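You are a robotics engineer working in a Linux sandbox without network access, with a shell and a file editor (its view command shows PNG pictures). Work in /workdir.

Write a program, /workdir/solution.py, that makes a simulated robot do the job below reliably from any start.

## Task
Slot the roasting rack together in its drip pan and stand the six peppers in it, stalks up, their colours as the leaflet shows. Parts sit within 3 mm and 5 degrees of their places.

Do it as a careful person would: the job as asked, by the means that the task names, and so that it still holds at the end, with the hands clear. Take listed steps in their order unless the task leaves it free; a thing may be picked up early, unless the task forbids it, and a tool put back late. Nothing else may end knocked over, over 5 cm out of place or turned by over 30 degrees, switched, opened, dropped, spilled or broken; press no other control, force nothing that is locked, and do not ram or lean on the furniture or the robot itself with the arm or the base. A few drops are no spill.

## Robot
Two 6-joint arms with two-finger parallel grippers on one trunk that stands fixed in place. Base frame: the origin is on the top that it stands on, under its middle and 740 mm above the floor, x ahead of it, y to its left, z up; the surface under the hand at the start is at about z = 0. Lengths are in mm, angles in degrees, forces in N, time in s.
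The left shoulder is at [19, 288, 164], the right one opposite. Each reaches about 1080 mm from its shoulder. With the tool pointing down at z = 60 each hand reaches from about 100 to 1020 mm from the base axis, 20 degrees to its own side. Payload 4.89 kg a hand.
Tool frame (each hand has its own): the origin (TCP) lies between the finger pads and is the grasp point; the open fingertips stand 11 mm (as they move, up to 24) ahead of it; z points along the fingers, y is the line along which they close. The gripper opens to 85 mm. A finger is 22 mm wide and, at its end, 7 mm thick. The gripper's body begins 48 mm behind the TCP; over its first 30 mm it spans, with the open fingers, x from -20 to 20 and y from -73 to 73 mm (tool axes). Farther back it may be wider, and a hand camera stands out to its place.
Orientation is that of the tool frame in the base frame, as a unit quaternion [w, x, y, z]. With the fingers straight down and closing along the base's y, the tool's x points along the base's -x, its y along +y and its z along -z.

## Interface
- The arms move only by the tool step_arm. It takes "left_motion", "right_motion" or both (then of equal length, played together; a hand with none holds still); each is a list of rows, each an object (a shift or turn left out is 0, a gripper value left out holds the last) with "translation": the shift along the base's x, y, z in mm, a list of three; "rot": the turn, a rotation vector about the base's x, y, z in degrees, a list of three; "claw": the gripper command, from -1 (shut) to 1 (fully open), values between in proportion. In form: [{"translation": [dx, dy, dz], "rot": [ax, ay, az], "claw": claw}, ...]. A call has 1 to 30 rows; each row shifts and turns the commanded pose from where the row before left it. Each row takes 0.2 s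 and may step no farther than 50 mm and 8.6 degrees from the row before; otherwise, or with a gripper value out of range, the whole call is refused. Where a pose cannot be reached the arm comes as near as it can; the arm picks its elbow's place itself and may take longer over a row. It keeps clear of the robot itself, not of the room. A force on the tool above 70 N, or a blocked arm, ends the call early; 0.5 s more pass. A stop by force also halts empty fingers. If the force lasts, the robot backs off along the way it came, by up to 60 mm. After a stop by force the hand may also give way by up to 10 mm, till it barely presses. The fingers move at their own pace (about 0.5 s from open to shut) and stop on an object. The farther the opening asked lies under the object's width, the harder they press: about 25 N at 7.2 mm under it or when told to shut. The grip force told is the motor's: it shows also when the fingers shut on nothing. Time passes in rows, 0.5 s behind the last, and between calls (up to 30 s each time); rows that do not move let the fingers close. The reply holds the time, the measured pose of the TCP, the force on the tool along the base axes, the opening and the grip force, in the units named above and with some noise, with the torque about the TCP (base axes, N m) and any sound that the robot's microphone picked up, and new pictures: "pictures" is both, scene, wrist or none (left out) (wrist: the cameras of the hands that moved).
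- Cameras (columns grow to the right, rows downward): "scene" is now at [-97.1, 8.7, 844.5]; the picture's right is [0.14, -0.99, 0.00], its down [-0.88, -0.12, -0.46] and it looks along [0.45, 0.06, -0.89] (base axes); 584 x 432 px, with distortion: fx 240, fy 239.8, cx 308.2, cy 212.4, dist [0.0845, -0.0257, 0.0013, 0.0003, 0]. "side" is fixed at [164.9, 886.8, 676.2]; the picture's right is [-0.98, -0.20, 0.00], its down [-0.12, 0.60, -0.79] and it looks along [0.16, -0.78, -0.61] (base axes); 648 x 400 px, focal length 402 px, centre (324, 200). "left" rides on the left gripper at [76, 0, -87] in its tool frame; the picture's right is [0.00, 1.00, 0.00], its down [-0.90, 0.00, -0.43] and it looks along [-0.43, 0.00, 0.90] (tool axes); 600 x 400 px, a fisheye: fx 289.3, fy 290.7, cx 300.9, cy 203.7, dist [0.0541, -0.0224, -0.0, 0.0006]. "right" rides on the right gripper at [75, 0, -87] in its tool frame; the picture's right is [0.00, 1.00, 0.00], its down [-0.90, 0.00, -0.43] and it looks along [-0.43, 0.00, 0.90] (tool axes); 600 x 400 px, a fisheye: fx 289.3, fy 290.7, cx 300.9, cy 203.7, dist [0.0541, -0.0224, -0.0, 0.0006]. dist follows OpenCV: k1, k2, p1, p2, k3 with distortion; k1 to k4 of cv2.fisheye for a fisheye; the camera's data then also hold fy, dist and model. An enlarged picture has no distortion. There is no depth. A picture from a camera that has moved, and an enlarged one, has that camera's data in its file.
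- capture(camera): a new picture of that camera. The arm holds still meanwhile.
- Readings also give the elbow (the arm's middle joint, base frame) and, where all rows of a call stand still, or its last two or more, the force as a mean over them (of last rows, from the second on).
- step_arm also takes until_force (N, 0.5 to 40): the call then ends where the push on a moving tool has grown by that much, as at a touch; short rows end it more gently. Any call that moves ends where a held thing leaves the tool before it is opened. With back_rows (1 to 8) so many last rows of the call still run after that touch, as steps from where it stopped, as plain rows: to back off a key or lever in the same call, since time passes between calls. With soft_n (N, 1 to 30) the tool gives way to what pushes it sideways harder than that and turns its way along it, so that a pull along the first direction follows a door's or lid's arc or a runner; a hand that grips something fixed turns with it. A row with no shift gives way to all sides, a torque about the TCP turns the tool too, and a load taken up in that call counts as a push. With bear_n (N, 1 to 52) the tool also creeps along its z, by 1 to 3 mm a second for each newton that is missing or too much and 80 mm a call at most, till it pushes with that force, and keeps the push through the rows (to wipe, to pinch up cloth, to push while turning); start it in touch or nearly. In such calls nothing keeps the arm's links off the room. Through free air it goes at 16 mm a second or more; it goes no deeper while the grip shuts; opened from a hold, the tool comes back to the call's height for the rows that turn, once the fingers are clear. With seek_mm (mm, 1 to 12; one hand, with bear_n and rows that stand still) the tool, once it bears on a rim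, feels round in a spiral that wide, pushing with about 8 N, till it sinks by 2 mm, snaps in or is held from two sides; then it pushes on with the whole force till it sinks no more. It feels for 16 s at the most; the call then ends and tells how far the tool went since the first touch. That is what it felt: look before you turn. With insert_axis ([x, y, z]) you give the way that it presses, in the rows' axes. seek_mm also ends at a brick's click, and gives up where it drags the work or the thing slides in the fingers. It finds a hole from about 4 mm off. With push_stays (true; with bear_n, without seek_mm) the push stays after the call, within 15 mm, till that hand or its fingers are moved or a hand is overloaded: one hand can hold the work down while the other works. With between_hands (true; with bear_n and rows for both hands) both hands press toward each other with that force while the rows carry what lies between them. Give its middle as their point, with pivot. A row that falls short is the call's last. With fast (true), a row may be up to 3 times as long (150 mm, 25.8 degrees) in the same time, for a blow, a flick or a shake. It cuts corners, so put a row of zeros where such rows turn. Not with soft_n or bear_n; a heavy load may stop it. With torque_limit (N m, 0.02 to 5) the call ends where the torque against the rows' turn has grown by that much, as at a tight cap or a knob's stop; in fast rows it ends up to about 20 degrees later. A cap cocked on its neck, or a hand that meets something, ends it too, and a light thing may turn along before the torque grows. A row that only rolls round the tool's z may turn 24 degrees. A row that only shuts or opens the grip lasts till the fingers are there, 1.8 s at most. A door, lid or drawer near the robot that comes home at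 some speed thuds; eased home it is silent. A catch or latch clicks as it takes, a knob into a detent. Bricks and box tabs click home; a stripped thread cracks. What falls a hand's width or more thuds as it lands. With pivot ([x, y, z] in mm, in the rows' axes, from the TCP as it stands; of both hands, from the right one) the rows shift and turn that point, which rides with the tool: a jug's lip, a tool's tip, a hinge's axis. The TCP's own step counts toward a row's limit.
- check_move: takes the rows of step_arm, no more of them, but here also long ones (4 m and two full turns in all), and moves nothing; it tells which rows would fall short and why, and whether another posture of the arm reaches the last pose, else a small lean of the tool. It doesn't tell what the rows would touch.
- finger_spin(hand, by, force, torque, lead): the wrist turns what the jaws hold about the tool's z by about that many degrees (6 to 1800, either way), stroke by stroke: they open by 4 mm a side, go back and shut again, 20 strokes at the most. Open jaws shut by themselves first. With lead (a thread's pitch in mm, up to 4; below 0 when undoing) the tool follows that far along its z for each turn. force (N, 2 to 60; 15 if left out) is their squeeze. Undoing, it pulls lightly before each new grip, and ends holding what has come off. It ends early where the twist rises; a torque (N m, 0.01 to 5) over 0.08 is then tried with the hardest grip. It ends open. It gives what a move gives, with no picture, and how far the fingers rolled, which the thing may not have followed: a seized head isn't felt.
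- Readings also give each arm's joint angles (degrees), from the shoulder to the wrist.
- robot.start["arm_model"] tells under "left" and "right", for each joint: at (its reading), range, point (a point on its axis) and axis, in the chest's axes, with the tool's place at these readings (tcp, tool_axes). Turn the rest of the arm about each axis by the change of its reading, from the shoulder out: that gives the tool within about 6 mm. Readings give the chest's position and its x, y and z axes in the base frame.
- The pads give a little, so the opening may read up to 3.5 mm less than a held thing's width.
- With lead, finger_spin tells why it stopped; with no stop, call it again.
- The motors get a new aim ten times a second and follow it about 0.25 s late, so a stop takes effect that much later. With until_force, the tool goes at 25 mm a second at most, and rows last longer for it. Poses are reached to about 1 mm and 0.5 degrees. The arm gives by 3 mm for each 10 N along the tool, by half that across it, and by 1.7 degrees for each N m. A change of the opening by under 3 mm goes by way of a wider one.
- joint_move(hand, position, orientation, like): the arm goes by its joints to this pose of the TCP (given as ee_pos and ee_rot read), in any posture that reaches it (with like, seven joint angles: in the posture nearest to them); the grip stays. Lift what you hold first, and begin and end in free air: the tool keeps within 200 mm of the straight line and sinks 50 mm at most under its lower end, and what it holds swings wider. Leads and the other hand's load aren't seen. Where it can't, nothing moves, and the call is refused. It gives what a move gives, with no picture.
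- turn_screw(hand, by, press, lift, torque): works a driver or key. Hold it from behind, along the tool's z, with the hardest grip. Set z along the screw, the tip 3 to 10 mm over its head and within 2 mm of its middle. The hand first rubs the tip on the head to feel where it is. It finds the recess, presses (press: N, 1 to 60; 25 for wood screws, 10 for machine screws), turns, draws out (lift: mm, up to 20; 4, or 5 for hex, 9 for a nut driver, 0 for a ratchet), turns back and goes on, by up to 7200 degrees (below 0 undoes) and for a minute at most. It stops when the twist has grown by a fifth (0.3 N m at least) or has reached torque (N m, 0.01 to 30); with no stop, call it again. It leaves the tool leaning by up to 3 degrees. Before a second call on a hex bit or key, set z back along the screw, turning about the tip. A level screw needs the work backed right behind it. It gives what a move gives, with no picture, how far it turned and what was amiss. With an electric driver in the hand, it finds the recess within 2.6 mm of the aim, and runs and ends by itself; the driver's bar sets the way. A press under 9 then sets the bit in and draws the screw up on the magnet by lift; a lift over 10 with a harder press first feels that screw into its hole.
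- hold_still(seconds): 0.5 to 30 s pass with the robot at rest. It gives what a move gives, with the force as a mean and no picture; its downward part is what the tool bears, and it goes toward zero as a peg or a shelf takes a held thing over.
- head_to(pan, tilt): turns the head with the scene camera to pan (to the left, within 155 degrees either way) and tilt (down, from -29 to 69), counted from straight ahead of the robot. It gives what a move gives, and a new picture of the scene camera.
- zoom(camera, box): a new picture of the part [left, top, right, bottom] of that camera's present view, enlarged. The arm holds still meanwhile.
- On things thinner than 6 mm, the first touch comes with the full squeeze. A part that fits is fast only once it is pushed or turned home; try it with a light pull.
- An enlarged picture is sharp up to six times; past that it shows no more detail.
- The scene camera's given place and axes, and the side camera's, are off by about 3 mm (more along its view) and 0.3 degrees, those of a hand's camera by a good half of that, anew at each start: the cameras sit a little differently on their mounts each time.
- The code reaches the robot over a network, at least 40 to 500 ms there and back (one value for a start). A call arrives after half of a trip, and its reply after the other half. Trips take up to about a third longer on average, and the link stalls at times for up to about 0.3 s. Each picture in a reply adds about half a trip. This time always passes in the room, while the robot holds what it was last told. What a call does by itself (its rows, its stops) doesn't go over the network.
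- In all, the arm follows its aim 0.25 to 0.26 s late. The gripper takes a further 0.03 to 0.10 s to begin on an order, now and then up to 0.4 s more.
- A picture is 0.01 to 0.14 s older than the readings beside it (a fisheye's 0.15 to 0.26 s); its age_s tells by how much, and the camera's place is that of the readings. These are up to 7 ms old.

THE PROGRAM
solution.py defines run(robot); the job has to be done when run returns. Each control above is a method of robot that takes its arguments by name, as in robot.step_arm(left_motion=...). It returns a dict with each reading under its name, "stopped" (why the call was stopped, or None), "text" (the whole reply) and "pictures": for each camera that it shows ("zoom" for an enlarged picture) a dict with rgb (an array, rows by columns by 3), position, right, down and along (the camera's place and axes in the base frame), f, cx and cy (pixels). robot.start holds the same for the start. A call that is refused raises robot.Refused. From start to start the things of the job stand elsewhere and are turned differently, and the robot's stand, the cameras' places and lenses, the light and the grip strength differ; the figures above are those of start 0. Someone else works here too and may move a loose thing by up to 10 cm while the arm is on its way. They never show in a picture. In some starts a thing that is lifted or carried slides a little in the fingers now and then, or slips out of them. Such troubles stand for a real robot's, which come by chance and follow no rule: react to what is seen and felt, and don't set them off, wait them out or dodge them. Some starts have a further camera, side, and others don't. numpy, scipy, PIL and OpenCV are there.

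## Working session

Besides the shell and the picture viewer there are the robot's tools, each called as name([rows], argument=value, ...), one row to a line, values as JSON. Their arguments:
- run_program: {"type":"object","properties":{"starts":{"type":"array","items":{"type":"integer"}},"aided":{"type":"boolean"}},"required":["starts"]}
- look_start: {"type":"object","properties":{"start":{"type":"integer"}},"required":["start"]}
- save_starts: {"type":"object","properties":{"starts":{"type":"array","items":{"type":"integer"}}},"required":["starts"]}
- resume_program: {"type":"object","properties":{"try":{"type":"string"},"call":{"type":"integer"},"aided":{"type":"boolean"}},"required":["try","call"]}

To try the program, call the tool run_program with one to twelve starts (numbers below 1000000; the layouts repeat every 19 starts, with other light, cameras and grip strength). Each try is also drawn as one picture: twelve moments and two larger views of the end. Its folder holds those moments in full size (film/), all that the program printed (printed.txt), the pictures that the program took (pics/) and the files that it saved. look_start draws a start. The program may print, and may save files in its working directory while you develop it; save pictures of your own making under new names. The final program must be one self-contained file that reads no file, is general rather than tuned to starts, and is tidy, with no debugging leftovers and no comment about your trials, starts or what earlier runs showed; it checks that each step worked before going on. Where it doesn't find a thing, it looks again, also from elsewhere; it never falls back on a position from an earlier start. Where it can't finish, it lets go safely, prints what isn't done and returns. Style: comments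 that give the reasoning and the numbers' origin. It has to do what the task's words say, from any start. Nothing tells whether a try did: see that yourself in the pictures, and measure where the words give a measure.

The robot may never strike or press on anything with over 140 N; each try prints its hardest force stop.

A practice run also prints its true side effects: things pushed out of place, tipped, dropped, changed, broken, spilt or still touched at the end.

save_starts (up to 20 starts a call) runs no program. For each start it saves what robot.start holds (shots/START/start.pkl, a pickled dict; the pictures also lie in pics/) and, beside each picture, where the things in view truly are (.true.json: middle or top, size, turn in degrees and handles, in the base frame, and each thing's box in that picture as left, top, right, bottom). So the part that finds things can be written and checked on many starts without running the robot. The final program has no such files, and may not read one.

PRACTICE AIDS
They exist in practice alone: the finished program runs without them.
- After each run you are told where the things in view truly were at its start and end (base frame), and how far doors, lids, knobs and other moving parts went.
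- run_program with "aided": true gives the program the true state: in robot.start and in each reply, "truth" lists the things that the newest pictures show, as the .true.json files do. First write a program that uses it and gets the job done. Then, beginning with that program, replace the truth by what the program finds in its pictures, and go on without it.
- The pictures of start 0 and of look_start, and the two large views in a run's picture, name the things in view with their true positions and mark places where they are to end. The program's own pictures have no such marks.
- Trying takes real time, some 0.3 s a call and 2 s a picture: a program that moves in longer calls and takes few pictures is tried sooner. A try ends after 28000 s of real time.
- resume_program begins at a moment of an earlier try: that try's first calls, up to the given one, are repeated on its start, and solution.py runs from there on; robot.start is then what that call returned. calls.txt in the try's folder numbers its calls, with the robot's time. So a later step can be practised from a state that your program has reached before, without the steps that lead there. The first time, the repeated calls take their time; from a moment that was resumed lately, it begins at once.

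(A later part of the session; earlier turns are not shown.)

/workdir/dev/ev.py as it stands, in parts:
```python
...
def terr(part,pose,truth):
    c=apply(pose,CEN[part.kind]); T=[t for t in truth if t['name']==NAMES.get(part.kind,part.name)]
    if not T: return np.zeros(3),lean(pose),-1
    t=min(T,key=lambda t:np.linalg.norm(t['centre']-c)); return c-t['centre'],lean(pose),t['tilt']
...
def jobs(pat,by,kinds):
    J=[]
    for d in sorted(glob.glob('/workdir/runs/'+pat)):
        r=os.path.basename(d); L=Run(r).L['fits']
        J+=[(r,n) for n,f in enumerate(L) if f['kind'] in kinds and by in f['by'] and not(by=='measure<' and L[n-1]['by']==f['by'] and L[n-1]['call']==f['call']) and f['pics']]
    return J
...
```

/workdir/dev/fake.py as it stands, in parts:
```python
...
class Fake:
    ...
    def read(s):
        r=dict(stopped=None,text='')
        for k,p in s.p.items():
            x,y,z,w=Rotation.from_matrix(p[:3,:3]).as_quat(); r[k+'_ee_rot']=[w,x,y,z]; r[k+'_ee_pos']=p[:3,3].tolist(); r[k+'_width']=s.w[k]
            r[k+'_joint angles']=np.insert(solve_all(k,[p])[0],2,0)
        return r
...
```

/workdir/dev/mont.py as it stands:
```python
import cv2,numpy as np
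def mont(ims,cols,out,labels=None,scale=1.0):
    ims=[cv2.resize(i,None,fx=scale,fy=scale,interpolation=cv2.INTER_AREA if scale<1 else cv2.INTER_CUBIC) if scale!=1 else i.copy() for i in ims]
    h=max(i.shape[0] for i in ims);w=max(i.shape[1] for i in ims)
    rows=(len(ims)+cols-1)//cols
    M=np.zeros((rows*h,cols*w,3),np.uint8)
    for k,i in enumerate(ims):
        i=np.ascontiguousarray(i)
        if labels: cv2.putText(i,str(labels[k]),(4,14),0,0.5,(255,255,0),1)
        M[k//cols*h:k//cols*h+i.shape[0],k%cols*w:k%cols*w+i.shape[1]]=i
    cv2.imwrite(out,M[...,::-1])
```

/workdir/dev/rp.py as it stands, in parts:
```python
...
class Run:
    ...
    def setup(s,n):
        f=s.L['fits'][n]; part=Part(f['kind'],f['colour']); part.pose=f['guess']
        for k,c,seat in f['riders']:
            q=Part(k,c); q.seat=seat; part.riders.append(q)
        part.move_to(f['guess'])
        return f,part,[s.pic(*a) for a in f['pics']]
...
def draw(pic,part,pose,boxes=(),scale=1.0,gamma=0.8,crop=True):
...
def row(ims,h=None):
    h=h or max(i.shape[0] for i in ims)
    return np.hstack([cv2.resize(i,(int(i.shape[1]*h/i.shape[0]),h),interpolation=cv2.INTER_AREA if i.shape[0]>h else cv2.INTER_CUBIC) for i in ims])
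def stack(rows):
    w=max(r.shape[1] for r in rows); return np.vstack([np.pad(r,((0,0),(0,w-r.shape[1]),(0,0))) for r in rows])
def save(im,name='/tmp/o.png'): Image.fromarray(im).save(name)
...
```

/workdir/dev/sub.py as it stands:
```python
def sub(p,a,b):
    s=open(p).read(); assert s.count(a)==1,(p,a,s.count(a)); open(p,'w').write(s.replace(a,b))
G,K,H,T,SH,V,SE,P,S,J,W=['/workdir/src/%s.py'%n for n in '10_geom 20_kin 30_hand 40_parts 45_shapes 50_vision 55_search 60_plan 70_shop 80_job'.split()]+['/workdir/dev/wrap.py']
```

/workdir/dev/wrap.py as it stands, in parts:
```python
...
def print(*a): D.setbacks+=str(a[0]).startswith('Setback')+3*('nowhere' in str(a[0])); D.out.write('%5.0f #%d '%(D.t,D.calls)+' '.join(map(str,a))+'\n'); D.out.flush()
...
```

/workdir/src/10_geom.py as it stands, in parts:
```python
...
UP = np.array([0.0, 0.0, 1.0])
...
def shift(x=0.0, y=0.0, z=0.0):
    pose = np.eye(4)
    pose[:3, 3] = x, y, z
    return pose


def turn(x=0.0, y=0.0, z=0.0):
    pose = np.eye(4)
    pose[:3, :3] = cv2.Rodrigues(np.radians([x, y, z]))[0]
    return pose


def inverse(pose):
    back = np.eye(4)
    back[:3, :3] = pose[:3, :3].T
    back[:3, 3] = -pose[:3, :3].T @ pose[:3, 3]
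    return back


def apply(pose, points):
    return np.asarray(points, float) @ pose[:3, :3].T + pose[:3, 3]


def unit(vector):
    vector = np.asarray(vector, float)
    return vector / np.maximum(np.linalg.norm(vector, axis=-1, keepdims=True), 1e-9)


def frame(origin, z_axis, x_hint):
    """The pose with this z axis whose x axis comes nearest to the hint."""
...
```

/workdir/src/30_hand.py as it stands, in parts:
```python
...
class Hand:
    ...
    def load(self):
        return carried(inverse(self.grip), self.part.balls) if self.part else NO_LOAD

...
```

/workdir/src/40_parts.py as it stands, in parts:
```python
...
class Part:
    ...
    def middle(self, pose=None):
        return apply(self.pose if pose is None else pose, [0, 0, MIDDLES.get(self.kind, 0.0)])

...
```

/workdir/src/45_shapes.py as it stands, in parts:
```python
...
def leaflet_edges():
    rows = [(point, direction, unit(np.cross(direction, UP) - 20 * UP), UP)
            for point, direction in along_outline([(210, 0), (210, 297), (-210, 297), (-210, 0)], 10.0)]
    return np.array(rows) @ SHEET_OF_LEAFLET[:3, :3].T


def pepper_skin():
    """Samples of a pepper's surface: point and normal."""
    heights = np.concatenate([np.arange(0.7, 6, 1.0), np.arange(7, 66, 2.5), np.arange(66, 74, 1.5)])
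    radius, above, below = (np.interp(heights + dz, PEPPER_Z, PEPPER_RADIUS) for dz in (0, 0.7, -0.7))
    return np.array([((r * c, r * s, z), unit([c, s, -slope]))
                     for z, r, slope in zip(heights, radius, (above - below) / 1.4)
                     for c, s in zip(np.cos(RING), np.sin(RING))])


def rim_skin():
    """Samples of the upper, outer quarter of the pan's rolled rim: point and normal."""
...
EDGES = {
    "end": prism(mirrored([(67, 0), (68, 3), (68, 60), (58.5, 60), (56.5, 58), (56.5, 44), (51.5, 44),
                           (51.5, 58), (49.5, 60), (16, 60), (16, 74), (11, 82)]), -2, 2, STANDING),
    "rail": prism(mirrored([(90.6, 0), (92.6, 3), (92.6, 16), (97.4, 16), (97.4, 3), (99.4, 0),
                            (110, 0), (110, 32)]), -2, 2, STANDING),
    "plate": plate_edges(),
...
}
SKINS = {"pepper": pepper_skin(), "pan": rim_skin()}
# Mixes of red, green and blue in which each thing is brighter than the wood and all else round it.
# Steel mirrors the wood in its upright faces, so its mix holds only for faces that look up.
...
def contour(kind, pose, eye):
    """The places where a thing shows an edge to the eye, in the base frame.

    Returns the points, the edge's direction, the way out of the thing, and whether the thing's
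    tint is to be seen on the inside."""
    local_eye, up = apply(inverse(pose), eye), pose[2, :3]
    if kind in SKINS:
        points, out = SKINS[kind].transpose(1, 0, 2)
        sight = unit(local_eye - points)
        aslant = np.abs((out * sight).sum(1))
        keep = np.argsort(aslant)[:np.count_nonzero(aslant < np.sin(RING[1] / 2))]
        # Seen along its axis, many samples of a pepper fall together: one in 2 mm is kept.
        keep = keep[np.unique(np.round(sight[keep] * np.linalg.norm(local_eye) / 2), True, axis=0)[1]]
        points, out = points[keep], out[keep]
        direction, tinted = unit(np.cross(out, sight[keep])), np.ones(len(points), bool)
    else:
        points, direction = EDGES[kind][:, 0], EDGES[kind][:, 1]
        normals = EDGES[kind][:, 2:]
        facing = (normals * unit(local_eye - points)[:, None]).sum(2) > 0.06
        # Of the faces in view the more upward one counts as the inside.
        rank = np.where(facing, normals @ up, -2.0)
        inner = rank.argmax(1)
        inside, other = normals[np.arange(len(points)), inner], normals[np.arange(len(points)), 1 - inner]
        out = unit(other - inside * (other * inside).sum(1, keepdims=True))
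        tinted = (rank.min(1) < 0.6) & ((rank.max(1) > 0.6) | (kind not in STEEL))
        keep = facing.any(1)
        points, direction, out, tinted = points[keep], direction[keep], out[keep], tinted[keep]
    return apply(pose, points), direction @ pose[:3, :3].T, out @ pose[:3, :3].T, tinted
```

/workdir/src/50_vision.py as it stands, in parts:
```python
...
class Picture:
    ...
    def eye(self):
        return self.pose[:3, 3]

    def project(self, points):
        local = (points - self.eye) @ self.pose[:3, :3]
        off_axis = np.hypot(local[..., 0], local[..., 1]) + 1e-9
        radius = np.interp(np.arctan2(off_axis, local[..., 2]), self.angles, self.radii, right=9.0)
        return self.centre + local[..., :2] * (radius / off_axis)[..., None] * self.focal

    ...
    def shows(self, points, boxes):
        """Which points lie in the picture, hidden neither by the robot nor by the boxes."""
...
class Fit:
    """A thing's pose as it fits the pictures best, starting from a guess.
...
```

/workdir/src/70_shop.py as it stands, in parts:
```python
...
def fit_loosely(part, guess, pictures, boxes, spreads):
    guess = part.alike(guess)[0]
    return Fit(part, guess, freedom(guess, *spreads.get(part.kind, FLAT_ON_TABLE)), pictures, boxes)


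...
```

View /tmp/o.png

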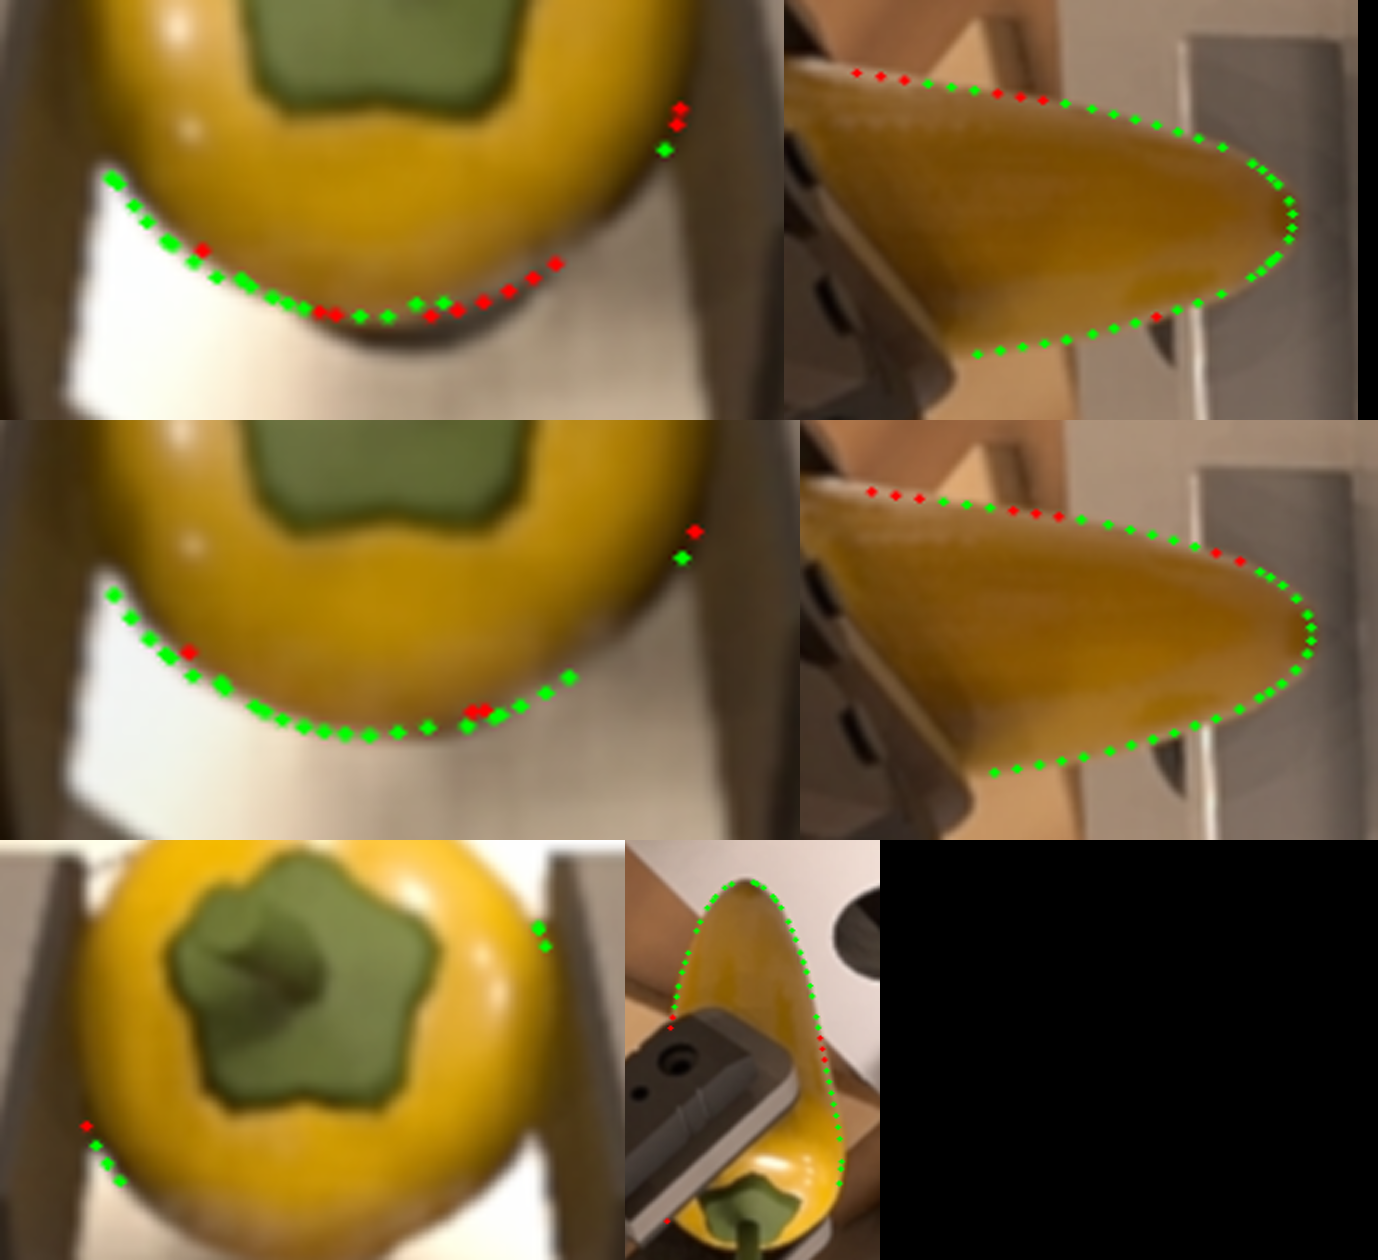

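```bash
cd /workdir && cat > /tmp/a.py <<'E'
exec(open('/workdir/dev/rp.py').read().split("if __name__")[0])
R=Run('019_start109'); rows=[]
for n in (226,248):
    f,part,pics=R.setup(n); ims=[]
    for p in pics:
        im=draw(p,part,f['pose'],f['boxes'],1.0,crop=False)
        pts=contour('pepper',f['pose'],p.eye)[0]
        for u,v in p.project(pts): cv2.circle(im,(int(u),int(v)),1,(0,0,255),-1)
        print(n,len(pts),p.shows(pts,[]).sum(),p.shows(pts,f['boxes']).sum(),im.shape,p.eye-part.middle(f['pose']))
        ims.append(im)
    rows.append(row(ims,560))
save(stack(rows))
E
python3 /tmp/a.py
```

```text
226 43 39 39 (400, 600, 3) [  5.09 -17.68 136.11]
226 71 44 44 (600, 600, 3) [-118.87 -205.34  123.29]
248 24 22 22 (400, 600, 3) [ 14.63  12.97 140.14]
248 66 51 51 (600, 600, 3) [ 102.39 -179.27  176.15]
```

View /tmp/o.png

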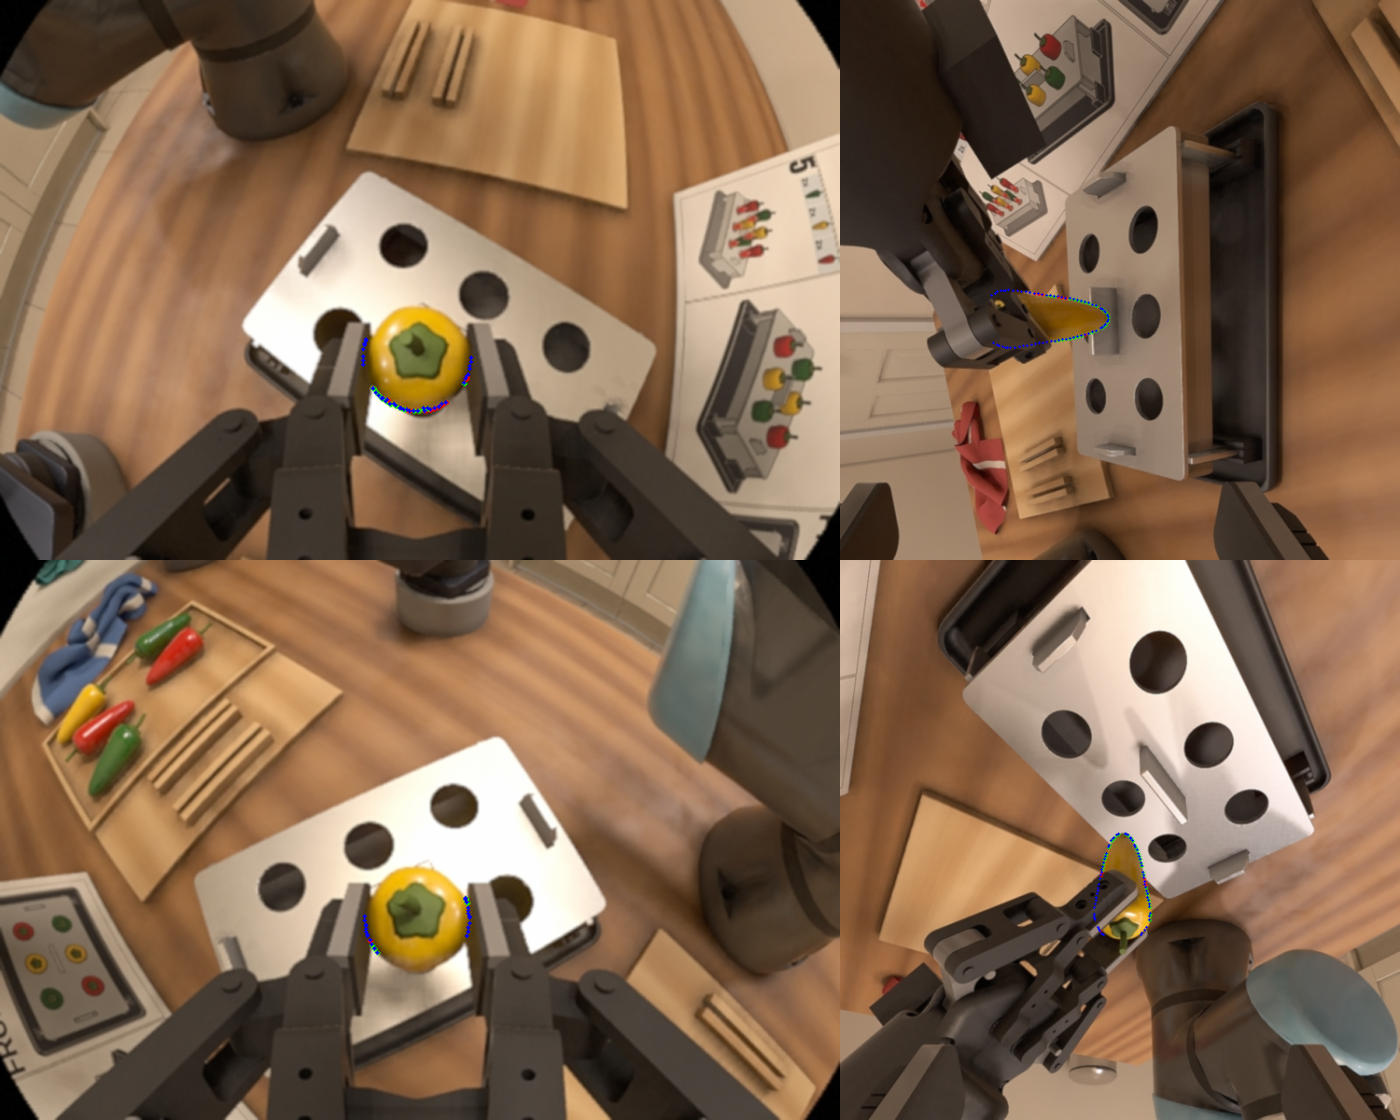

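```bash
cd /workdir && (time python3 dev/ev.py '019_start*' 'measure<' pepper | tail -22) 2>&1 | cut -c1-150; python3 dev/ev.py '019_start*' 'sits<' pepper | tail -22 | cut -c1-150
```

```text
019_start102 163 green pepper ok 1 s0.58->0.59 n59 alt0.00 [-1.1 -1.2  2.8] lean 2.8/1
019_start105 163 red pepper ok 15 s0.50->0.46 n62 alt0.38 [0.2 0.1 0.4] lean 0.8/1
019_start106 171 green pepper ok 1 s0.57->0.62 n53 alt0.00 [ 0.2 -0.8  2.3] lean 1.8/5
019_start107 170 red pepper ok 1 s0.74->0.71 n60 alt0.00 [-0.5 -1.   3. ] lean 3.6/2
019_start109 231 yellow pepper ok 1 s0.59->0.62 n67 alt0.00 [-1.9 -1.1  3.9] lean 6.0/1
019_start109 232 yellow pepper ok 1 s0.64->0.68 n74 alt0.00 [-0.8  0.2 -0. ] lean 81.6/79
019_start110 201 green pepper ok 2 s0.59->0.61 n67 alt0.54 [ 0.   0.7 -1.2] lean 4.0/1
019_start111 175 green pepper ok 1 s0.74->0.75 n58 alt0.00 [ 0.5  1.6 -2.4] lean 2.5/2
019_start112 168 green pepper ok 15 s0.51->0.53 n56 alt0.40 [-1.   0.4 -0.7] lean 1.6/1
green pepper 24 support min 0.53 med 0.71 err mean [ 0.01  0.08 -0.02] sd [0.64 0.79 1.16] lean rms 1.17
red pepper 34 support min 0.46 med 0.72 err mean [-0.14  0.11  0.03] sd [0.75 0.74 0.9 ] lean rms 0.80
yellow pepper 31 support min 0.55 med 0.68 err mean [-0.33  0.19  0.11] sd [1.04 0.71 1.14] lean rms 1.30

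real	0m34.280s
user	0m57.533s
sys	0m2.279s
019_start102 175 yellow pepper ok 1 s0.52->0.52 n85 alt0.00 [-0.7 -0.  -0.6] lean 1.1/0
019_start103 179 yellow pepper ok 1 s0.69->0.69 n101 alt0.00 [ 0.3 -0.  -0.1] lean 2.5/5
019_start109 289 yellow pepper ok 1 s0.54->0.54 n93 alt0.00 [-0.3  0.2 -0.7] lean 1.0/1
019_start111 185 red pepper ok 1 s0.78->0.78 n60 alt0.00 [ 0.4  0.4 -1.3] lean 0.9/4
green pepper 44 support min 0.61 med 0.72 err mean [-0.15  0.12 -0.77] sd [0.6  0.49 0.4 ] lean rms 0.71
red pepper 44 support min 0.57 med 0.74 err mean [-0.27  0.18 -0.77] sd [0.54 0.54 0.36] lean rms 0.79
yellow pepper 42 support min 0.52 med 0.68 err mean [-0.1   0.16 -0.73] sd [0.66 0.74 0.49] lean rms 1.02
```

```bash
cd /workdir && cp -r src /tmp/src_019 && python3 - <<'E'
exec(open('dev/sub.py').read())
sub(SH,'''def pepper_skin():
    """Samples of a pepper's surface: point and normal."""
    heights = np.concatenate([np.arange(0.7, 6, 1.0), np.arange(7, 66, 2.5), np.arange(66, 74, 1.5)])
    radius, above, below = (np.interp(heights + dz, PEPPER_Z, PEPPER_RADIUS) for dz in (0, 0.7, -0.7))
    return np.array([((r * c, r * s, z), unit([c, s, -slope]))
                     for z, r, slope in zip(heights, radius, (above - below) / 1.4)
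                     for c, s in zip(np.cos(RING), np.sin(RING))])
''','''def pepper_outline(eye):
    """A point every 2 mm round a pepper as the eye sees it, and the way out of it there.

    A pepper is convex, so this is the hull of its skin in perspective. The calyx is left out."""
    middle = PEPPER_SKIN.mean(0)
    view = frame(eye, middle - eye, np.roll(middle - eye, 1) * [1, -1, 1] + [0, 1e-3, 0])
    seen = apply(inverse(view), PEPPER_SKIN)
    flat = seen[:, :2] / seen[:, 2:] * np.linalg.norm(middle - eye)
    hull = cv2.convexHull(np.float32(flat), returnPoints=False).ravel()
    hull = np.append(hull, hull[0])
    way = np.append(0, np.cumsum(np.linalg.norm(np.diff(flat[hull], axis=0), axis=1)))
    marks = np.linspace(0, way[-1], int(way[-1] / 2), endpoint=False)
    points = np.column_stack([np.interp(marks, way, values) for values in PEPPER_SKIN[hull].T])
    out = unit(np.cross(np.roll(points, -1, 0) - np.roll(points, 1, 0), points - eye))
    out *= np.sign(((points - middle) * out).sum())
    return points[points[:, 2] < 74], out[points[:, 2] < 74]
''')
sub(SH,'''SKINS = {"pepper": pepper_skin(), "pan": rim_skin()}
''','''RIM_SKIN = rim_skin()
PEPPER_SKIN = np.array([(r * np.cos(angle), r * np.sin(angle), z)
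                        for z, r in zip(PEPPER_Z, PEPPER_RADIUS) for angle in RING])
''')
sub(SH,'''    if kind in SKINS:
        points, out = SKINS[kind].transpose(1, 0, 2)
        sight = unit(local_eye - points)
        aslant = np.abs((out * sight).sum(1))
        keep = np.argsort(aslant)[:np.count_nonzero(aslant < np.sin(RING[1] / 2))]
        # Seen along its axis, many samples of a pepper fall together: one in 2 mm is kept.
        keep = keep[np.unique(np.round(sight[keep] * np.linalg.norm(local_eye) / 2), True, axis=0)[1]]
        points, out = points[keep], out[keep]
        direction, tinted = unit(np.cross(out, sight[keep])), np.ones(len(points), bool)
''','''    if kind not in EDGES:
        points, out = (rim_outline if kind == "pan" else pepper_outline)(local_eye)
        direction, tinted = unit(np.cross(out, local_eye - points)), np.ones(len(points), bool)
''')
sub(SH,'''    return np.array(rows)


RING =''','''    return np.array(rows)


def rim_outline(eye):
    """The samples of the pan's rim that the eye sees aslant, and the way out of it there."""
    points, out = RIM_SKIN.transpose(1, 0, 2)
    aslant = np.abs((out * unit(eye - points)).sum(1)) < np.sin(RING[1] / 2)
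    return points[aslant], out[aslant]


RING =''')
E
python3 dev/ev.py '019_start*' 'measure<' pepper | tail -22 | cut -c1-150; python3 dev/ev.py '019_start*' 'sits<' pepper | tail -22 | cut -c1-150;  python3 dev/ev.py '019_start*' '<take' pepper | tail -22 | cut -c1-150
```

```text
019_start102 163 green pepper ok 15 s0.58->0.55 n96 alt0.37 [-1.1  0.3  0.1] lean 1.1/1
019_start105 163 red pepper ok 15 s0.50->0.52 n94 alt0.44 [-0.2  0.5 -1.6] lean 0.8/1
019_start107 157 red pepper ok 1 s0.71->0.67 n102 alt0.00 [ 1.3 -0.8 -1.2] lean 79.8/84
019_start107 171 red pepper ok 1 s0.71->0.70 n95 alt0.00 [-0.1  2.3 -1.2] lean 73.3/76
019_start110 185 red pepper ok 15 s0.58->0.53 n91 alt0.41 [-0.8  0.8 -0.4] lean 2.4/3
019_start110 202 green pepper ok 1 s0.84->0.77 n99 alt0.00 [-1.2  1.6 -1.8] lean 73.6/76
green pepper 24 support min 0.55 med 0.68 err mean [-0.15  0.19 -0.81] sd [0.65 0.68 0.6 ] lean rms 0.72
red pepper 34 support min 0.52 med 0.69 err mean [-0.12  0.31 -0.48] sd [0.73 0.77 0.6 ] lean rms 1.07
yellow pepper 31 support min 0.59 med 0.68 err mean [-0.23  0.27 -0.38] sd [0.87 0.62 0.45] lean rms 0.45
019_start111 185 red pepper ok 1 s0.78->0.78 n74 alt0.00 [ 0.5  0.5 -1. ] lean 1.8/4
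green pepper 44 support min 0.65 med 0.75 err mean [-0.13  0.14 -0.88] sd [0.58 0.5  0.39] lean rms 0.62
red pepper 44 support min 0.62 med 0.76 err mean [-0.26  0.19 -0.95] sd [0.54 0.54 0.37] lean rms 0.68
yellow pepper 42 support min 0.57 med 0.72 err mean [-0.09  0.17 -0.94] sd [0.65 0.74 0.53] lean rms 0.93
019_start109 275 green pepper ok 1 s0.55->0.56 n122 alt0.00 [-3.5  0.3 -1.7] lean 83.2/83
019_start110 168 yellow pepper ok 1 s0.66->0.66 n154 alt0.00 [ 0.8  0.7 -2.9] lean 84.2/84
019_start110 175 green pepper ok 1 s0.65->0.59 n114 alt0.00 [ 5.3  0.8 -2. ] lean 83.3/84
019_start110 189 red pepper ok 1 s0.67->0.63 n124 alt0.00 [ 2.9  0.5 -4.2] lean 84.7/84
019_start110 191 red pepper ok 1 s0.71->0.62 n120 alt0.00 [-2.4  0.7 -1.6] lean 82.9/83
019_start110 198 green pepper ok 1 s0.53->0.54 n122 alt0.00 [-2.5  0.1 -1.8] lean 83.0/83
019_start111 165 yellow pepper ok 1 s0.67->0.68 n154 alt0.00 [ 0.1  0.2 -3. ] lean 84.2/84
019_start111 172 green pepper ok 1 s0.65->0.64 n110 alt0.00 [ 5.   0.5 -2.6] lean 83.1/84
019_start111 186 red pepper ok 1 s0.72->0.71 n124 alt0.00 [ 2.6  0.8 -4.5] lean 84.5/84
019_start112 137 yellow pepper ok 1 s0.52->0.56 n114 alt0.00 [ 2.6  0.3 -2.7] lean 83.1/83
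019_start112 144 green pepper ok 1 s0.62->0.57 n120 alt0.00 [-3.4  0.1 -1.8] lean 82.8/83
019_start112 151 red pepper ok 1 s0.71->0.79 n114 alt0.00 [-2.9  0.3 -2.6] lean 83.3/83
019_start112 158 red pepper ok 1 s0.66->0.65 n158 alt0.00 [-0.8  0.5 -3.4] lean 83.8/83
019_start112 165 green pepper ok 1 s0.58->0.53 n110 alt0.00 [ 5.2  0.6 -2.6] lean 82.8/83
019_start115 133 yellow pepper ok 1 s0.60->0.66 n112 alt0.00 [ 3.2 -0.  -2.3] lean 83.8/84
019_start115 140 green pepper ok 1 s0.61->0.58 n114 alt0.00 [ 4.5  0.3 -2.1] lean 83.5/84
019_start115 147 red pepper ok 1 s0.80->0.80 n146 alt0.00 [-1.3 -0.5 -3.9] lean 85.1/84
019_start115 154 red pepper ok 1 s0.69->0.68 n158 alt0.00 [-0.6  0.3 -3.7] lean 83.9/84
019_start115 161 green pepper ok 1 s0.62->0.63 n122 alt0.00 [-2.8 -0.  -1.4] lean 83.0/84
green pepper 23 support min 0.50 med 0.56 err mean [ 0.77  0.17 -1.95] sd [3.72 0.39 0.43] lean rms 0.67
red pepper 33 support min 0.53 med 0.63 err mean [-0.59  0.27 -2.6 ] sd [2.25 0.63 1.32] lean rms 0.71
yellow pepper 27 support min 0.54 med 0.59 err mean [-0.73  0.19 -1.69] sd [1.74 0.44 0.99] lean rms 0.73
```

```bash
cd /workdir && cat > /tmp/a.py <<'E'
exec(open('/workdir/dev/rp.py').read().split("if __name__")[0])
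rows=[]
for r,n in (('019_start110',175),('019_start112',144),('019_start111',186),('019_start112',137)):
    R=Run(r); f,part,pics=R.setup(n); F=Fit(part,f['guess'],f['free'],pics,f['boxes'])
    rows.append(row([draw(p,part,F.pose,f['boxes'],2.0) for p in pics],420))
    print([t for t in pics[0].truth if t['name']==part.name and np.linalg.norm(t['centre']-part.middle(F.pose))<20][0]['size'],[round(p.eye[2]) for p in pics])
save(stack([row(rows[:2]),row(rows[2:])]))
E
python3 /tmp/a.py
```

```text
[31.0, 32.0, 94.0] [98, 98]
[31.0, 32.0, 94.0] [97, 97]
[31.0, 32.0, 94.0] [164, 164]
[31.0, 32.0, 94.0] [134, 134]
```

View /tmp/o.png

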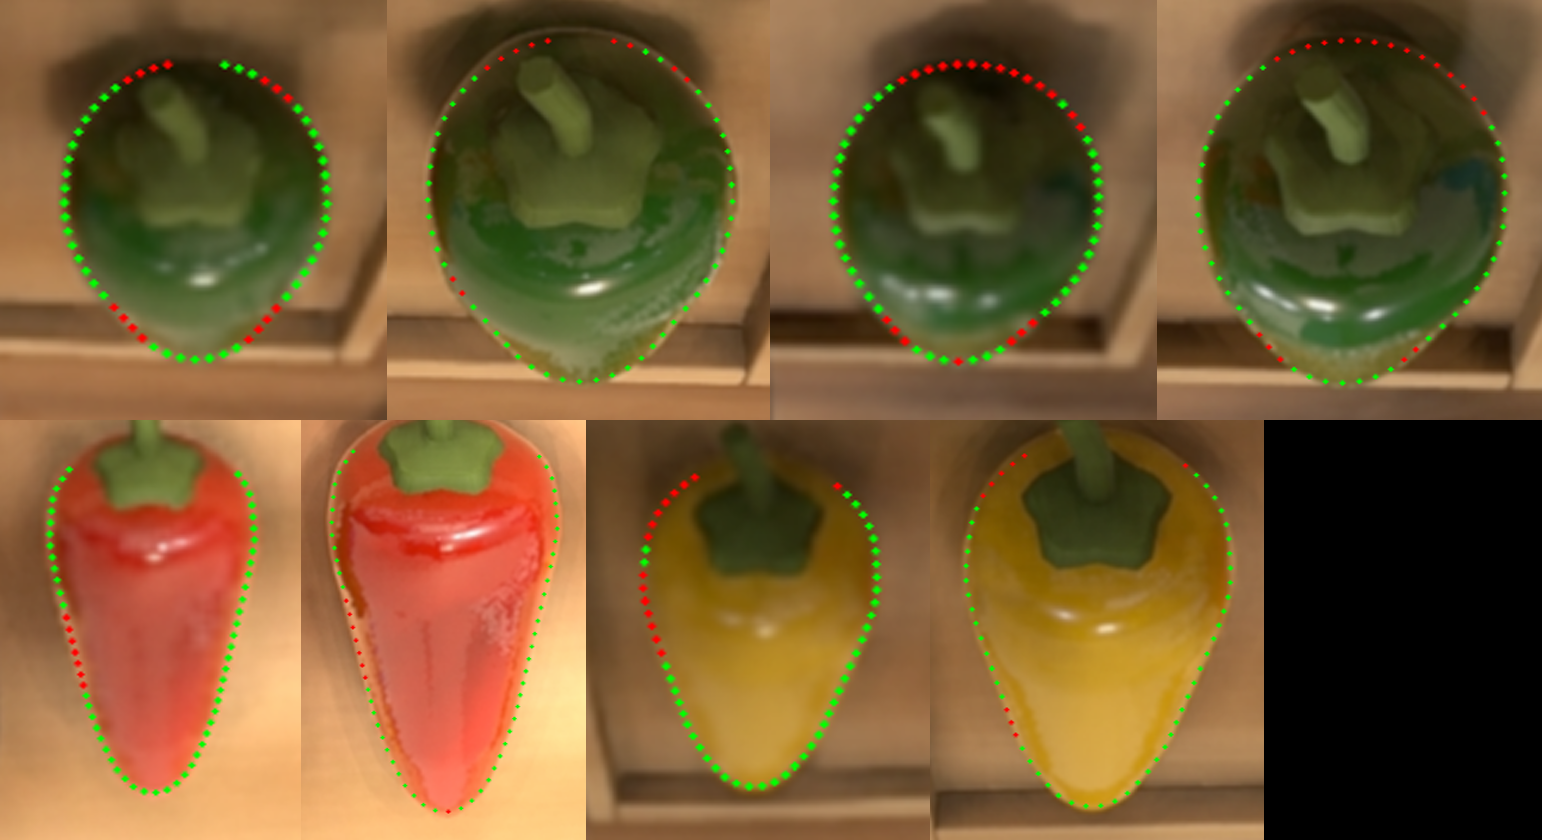

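```bash
cd /workdir && cat > /tmp/a.py <<'E'
exec(open('/workdir/dev/ev.py').read().split("if __name__=='__main__':\n    res")[0])
def two(a):
    r,n=a; R=Run(r); f,part,pics=R.setup(n); truth=[t for p in pics for t in p.truth]; out=[]
    g=f['guess']; m=part.middle(g)
    g=shift(m[0],m[1],24)@turn(z=np.degrees(np.arctan2(g[1,2],g[0,2])))@turn(y=83.4)@shift(z=-47.5)
    for sp in (((1.5,3,4),(5,2,0)),((.3,3,3),(5,.5,0)),((.1,3,2),(5,.3,0))):
        F=fit_loosely(part,g,pics,f['boxes'],{'pepper':sp}); e,l,t=terr(part,F.pose,truth)
        out.append([e@unit(g[:3,2]*[1,1,0]),e@unit(np.cross(UP,g[:3,2])),e[2],F.support])
    return part.name,out
J=jobs('019_start*','<take',['pepper']); res=mp.Pool(2).map(two,J)
for name in sorted({r[0] for r in res}):
    X=np.array([r[1] for r in res if r[0]==name]); print(name)
    for k in range(3): print('  ',X[:,k].mean(0),X[:,k].std(0),X[:,k,3].min().round(2))
E
python3 /tmp/a.py
```

```text
green pepper
   [-3.2   0.09 -1.64  0.55] [1.   0.35 0.39 0.04] 0.5
   [-1.71  0.11 -0.46  0.49] [0.68 0.47 0.13 0.04] 0.38
   [-1.24  0.11 -0.18  0.46] [0.66 0.58 0.12 0.05] 0.36
red pepper
   [-1.76  0.05 -2.16  0.64] [1.01 0.61 1.11 0.07] 0.51
   [-0.24  0.15 -0.25  0.56] [1.25 0.61 0.19 0.08] 0.42
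   [-0.02  0.13 -0.05  0.54] [1.11 0.63 0.12 0.07] 0.4
yellow pepper
   [-1.42  0.11 -1.33  0.61] [0.8  0.51 0.75 0.05] 0.54
   [-0.61  0.12 -0.29  0.56] [0.9  0.51 0.14 0.03] 0.46
   [-0.32  0.13 -0.09  0.55] [0.97 0.51 0.13 0.04] 0.43
```

```bash
cd /workdir && cat > dev/jumps.py <<'E'
import pickle,sys,glob,numpy as np
for d in sorted(glob.glob('/workdir/runs/'+sys.argv[1])):
    try: L=pickle.load(open(d+'/log.pkl','rb'))
    except Exception: continue
    seen={}; out=[]
    for p in L['pics']:
        for t in p['truth']:
            c=np.array(t['centre']); S=seen.setdefault(t['name'],[])
            if c[2]<56 and not any(np.linalg.norm(c-s)<6 for s in S):
                S.append(c)
                if p['call']>76: out.append('#%d %s %s/%d'%(p['call'],t['name'].replace('rack ',''),c.round().astype(int),t['tilt']))
    print(d[-12:],'; '.join(out))
E
python3 dev/jumps.py '01[5-9]_start*' | cut -c1-600; grep -B6 -A22 "shifted too far for this grasp" runs/019_start106/log.txt | cut -c1-150
```

```text
s/016_start0 #91 end [342  12  46]/0; #136 end [339 201  46]/0; #416 holed plate [372 395  24]/0; #454 board [322 398  11]/0; #578 rail [222 406  26]/0; #578 rail [270 402  26]/0
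s/016_start2 #82 end [305 257  46]/0; #119 end [285  68  46]/0; #535 rail [219 462  19]/119; #535 holed plate [343 454  24]/0
s/017_start0 #98 end [341  12  46]/0; #135 end [340 202  48]/0; #170 rail [287 106  49]/0; #204 rail [395 108  49]/0
/017_start12 #91 end [  7 154  52]/0; #95 end [  6 154  46]/0; #139 end [185 218  46]/0; #173 rail [ 78 236  49]/0; #281 rail [114 135  49]/0
s/017_start2 #89 end [305 257  46]/0; #121 end [285  68  46]/0; #155 rail [349 157  49]/0; #218 rail [241 169  49]/0
s/017_start9 #89 end [163 209  46]/0; #122 end [345 155  46]/0; #182 rail [270 234  49]/0; #216 rail [238 131  49]/0
s/018_start3 #120 end [309 260  46]/0; #170 end [333  72  46]/0; #203 rail [375 174  49]/0; #235 rail [268 160  50]/0
s/018_start4 #80 end [298 262  46]/0; #116 end [328  74  52]/1; #120 end [328  74  46]/0; #153 rail [367 177  49]/0; #206 rail [260 160  49]/0
s/018_start5 #84 end [243 251  47]/0; #190 end [254  62  46]/1; #223 rail [303 159  49]/0; #275 rail [194 153  49]/0
s/018_start6 #83 end [113 118  46]/0; #116 end [302 100  46]/0; #152 rail [213 163  49]/0; #185 rail [203  55  49]/0; #209 holed plate [349 329  24]/0
019_start102 #99 end [380 124  46]/0; #136 end [190 115  46]/0; #172 rail [288  66  49]/0; #211 rail [283 175  49]/0
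019_start103 #102 end [302 269  46]/0; #139 end [317  79  46]/0; #175 rail [364 179  49]/0; #250 rail [256 170  49]/0
019_start105 #103 end [371 128  46]/0; #148 end [189 182  46]/0; #184 rail [265 104  49]/0; #258 rail [296 207  49]/0
019_start106 #99 end [275 206  46]/0; #135 end [320  21  46]/0; #173 rail [349 126  49]/0; #255 rail [246 100  52]/0
019_start107 #102 end [185 218  46]/0; #143 end [  7 155  49]/0; #179 rail [114 134  49]/0; #278 rail [ 78 237  49]/1; #576 red pepper [ 234 -122   24]/84
019_start108 #100 end [319 259  46]/0; #136 end [297  71  46]/0; #173 rail [361 160  49]/0; #247 rail [253 171  49]/0
019_start109 #151 end [359 142  48]/1; #187 end [184 215  53]/1; #191 end [184 216  46]/1; #233 rail [250 129  49]/0; #309 rail [314 220  54]/8; #330 rail [297 228  49]/1
019_start110 #102 end [293 267  46]/1; #143 end [266  79  53]/0; #147 end [267  79  46]/0; #185 rail [333 166  49]/0; #248 rail [227 181  49]/0; #552 green pepper [ 228 -119   24]/83
019_start111 #110 end [262 273  46]/0; #173 end [260  83  48]/1; #214 rail [315 177  49]/0; #292 rail [207 180  49]/0
019_start112 #100 end [386 158  50]/0; #140 end [214  77  46]/0; #178 rail [324  68  49]/0; #216 rail [278 167  49]/1
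019_start113 #102 end [333 188  46]/1; #140 end [143 187  46]/0; #183 rail [238 135  49]/0; #209 rail [258 464  18]/114; #275 drip pan [237 177  13]/0; #275 rail [298 405  20]/91; #275 end [332 171  46]/0; #275 rail [234 123  49]/0; #400 rail [234 467  26]/0
019_start115 #101 end [244 128  46]/0; #138 end [434 124  46]/0; #176 rail [340 180  49]/0; #213 rail [338  72  49]/0
  966 #472      creep False [ 0.3  0.6 -0.5] [ 0.4 -0.3 -0.0]
  966 #472    lower True height 6.6 w=31.6
  972 #478      fit181 sits red pepper s0.70 n61 moved[ 0.1 -0.1 -1.6] err[ 0.5 -0.1 -1.6] yaw0.0 lean0.5/1
  972 #478  ==> accept red pepper True
  986 #480  take red pepper right cost 13 at [ 230.1 -227.3   22.7] tip [-6.0  0.0 63.3] dir [-9.9  0.0 -1.2]  cpu 235
  990 #485      fit182 take red pepper s0.62 n148 moved[ 2.5 -1.9 -2.5] !!err[ 2.6 -0.3 -3.8] yaw24.6 lean84.1/84
  990 #485 Setback: the red pepper has shifted too far for this grasp.
  996 #488 Setback: no red pepper lies within reach.
  996 #488   locate red pepper
 1014 #500      fit184 locate red pepper s0.63 n213 moved[-1.7  0.1  2.5] err[ 0.9 -0.1 -1.4] yaw25.1 lean83.0/84
 1048 #513      fit193 locate red pepper s0.56 n214 moved[-0.2  0.1  0.5] err[ 0.6 -0.0 -0.8] yaw25.2 lean83.1/84
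 1048 #513   board rack board at [286.0 411.7  11.5]
 1048 #513   board pepper board err[ 0.9 -0.0 -0.5] yaw-0.1 lean0.0/0
 1048 #513   located red pepper True err[ 0.6 -0.0 -0.8] yaw25.2 lean83.1/84
 1048 #513  take red pepper right cost 13 at [ 230.6 -229.0   23.2] tip [-6.0  0.0 63.3] dir [-9.9  0.0 -1.2]  cpu 261
 1061 #518      fit196 take red pepper s0.60 n134 moved[ 1.8 -0.0 -2.6] !!err[ 2.4 -0.1 -3.4] yaw24.7 lean83.9/84
 1068 #522      creep False [ 1.0 -0.7 -0.2] [-0.1  0.0  0.2]
 1069 #523    gripped w=31.5
 1071 #524  lay_down right red pepper
 1102 #534      fit197(1) measure red pepper s0.76 n99 moved[ 3.1 -1.0  2.3] 1.6deg err[ 0.6 -0.3 -0.7] yaw19.2 lean82.6/83
 1107 #537      creep False [-0.7  0.2 -0.9] [ 0.2  0.2 -0.3]
 1111 #538      touch f4 short 5.3 [0.2, 0.6, 0.5]
 1125 #543  take red pepper left cost 0 at [ 230.1 -227.3   22.7] tip [-4.2  0.0 59.8] dir [-7.1  0.0 -7.1]  cpu 271
 1138 #549      fit198 take red pepper s0.61 n98 moved[-2.0  0.3  0.3] err[-1.9 -0.0 -1.0] yaw-0.8 lean82.3/83
 1146 #553      creep False [ 0.6 -0.1  0.3] [ 0.0 -0.0 -0.1]
 1147 #554    gripped w=32.0
 1149 #555  insert left red pepper
 1173 #564      fit201(1) measure red pepper s0.75 n50 moved[0.3 0.8 0.4] 1.2deg err[-0.0  0.4 -0.5] yaw0.0 lean0.9/1
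 1187 #572      creep False [ 0.2  0.4 -0.1] [ 0.1  0.2 -0.0]
```

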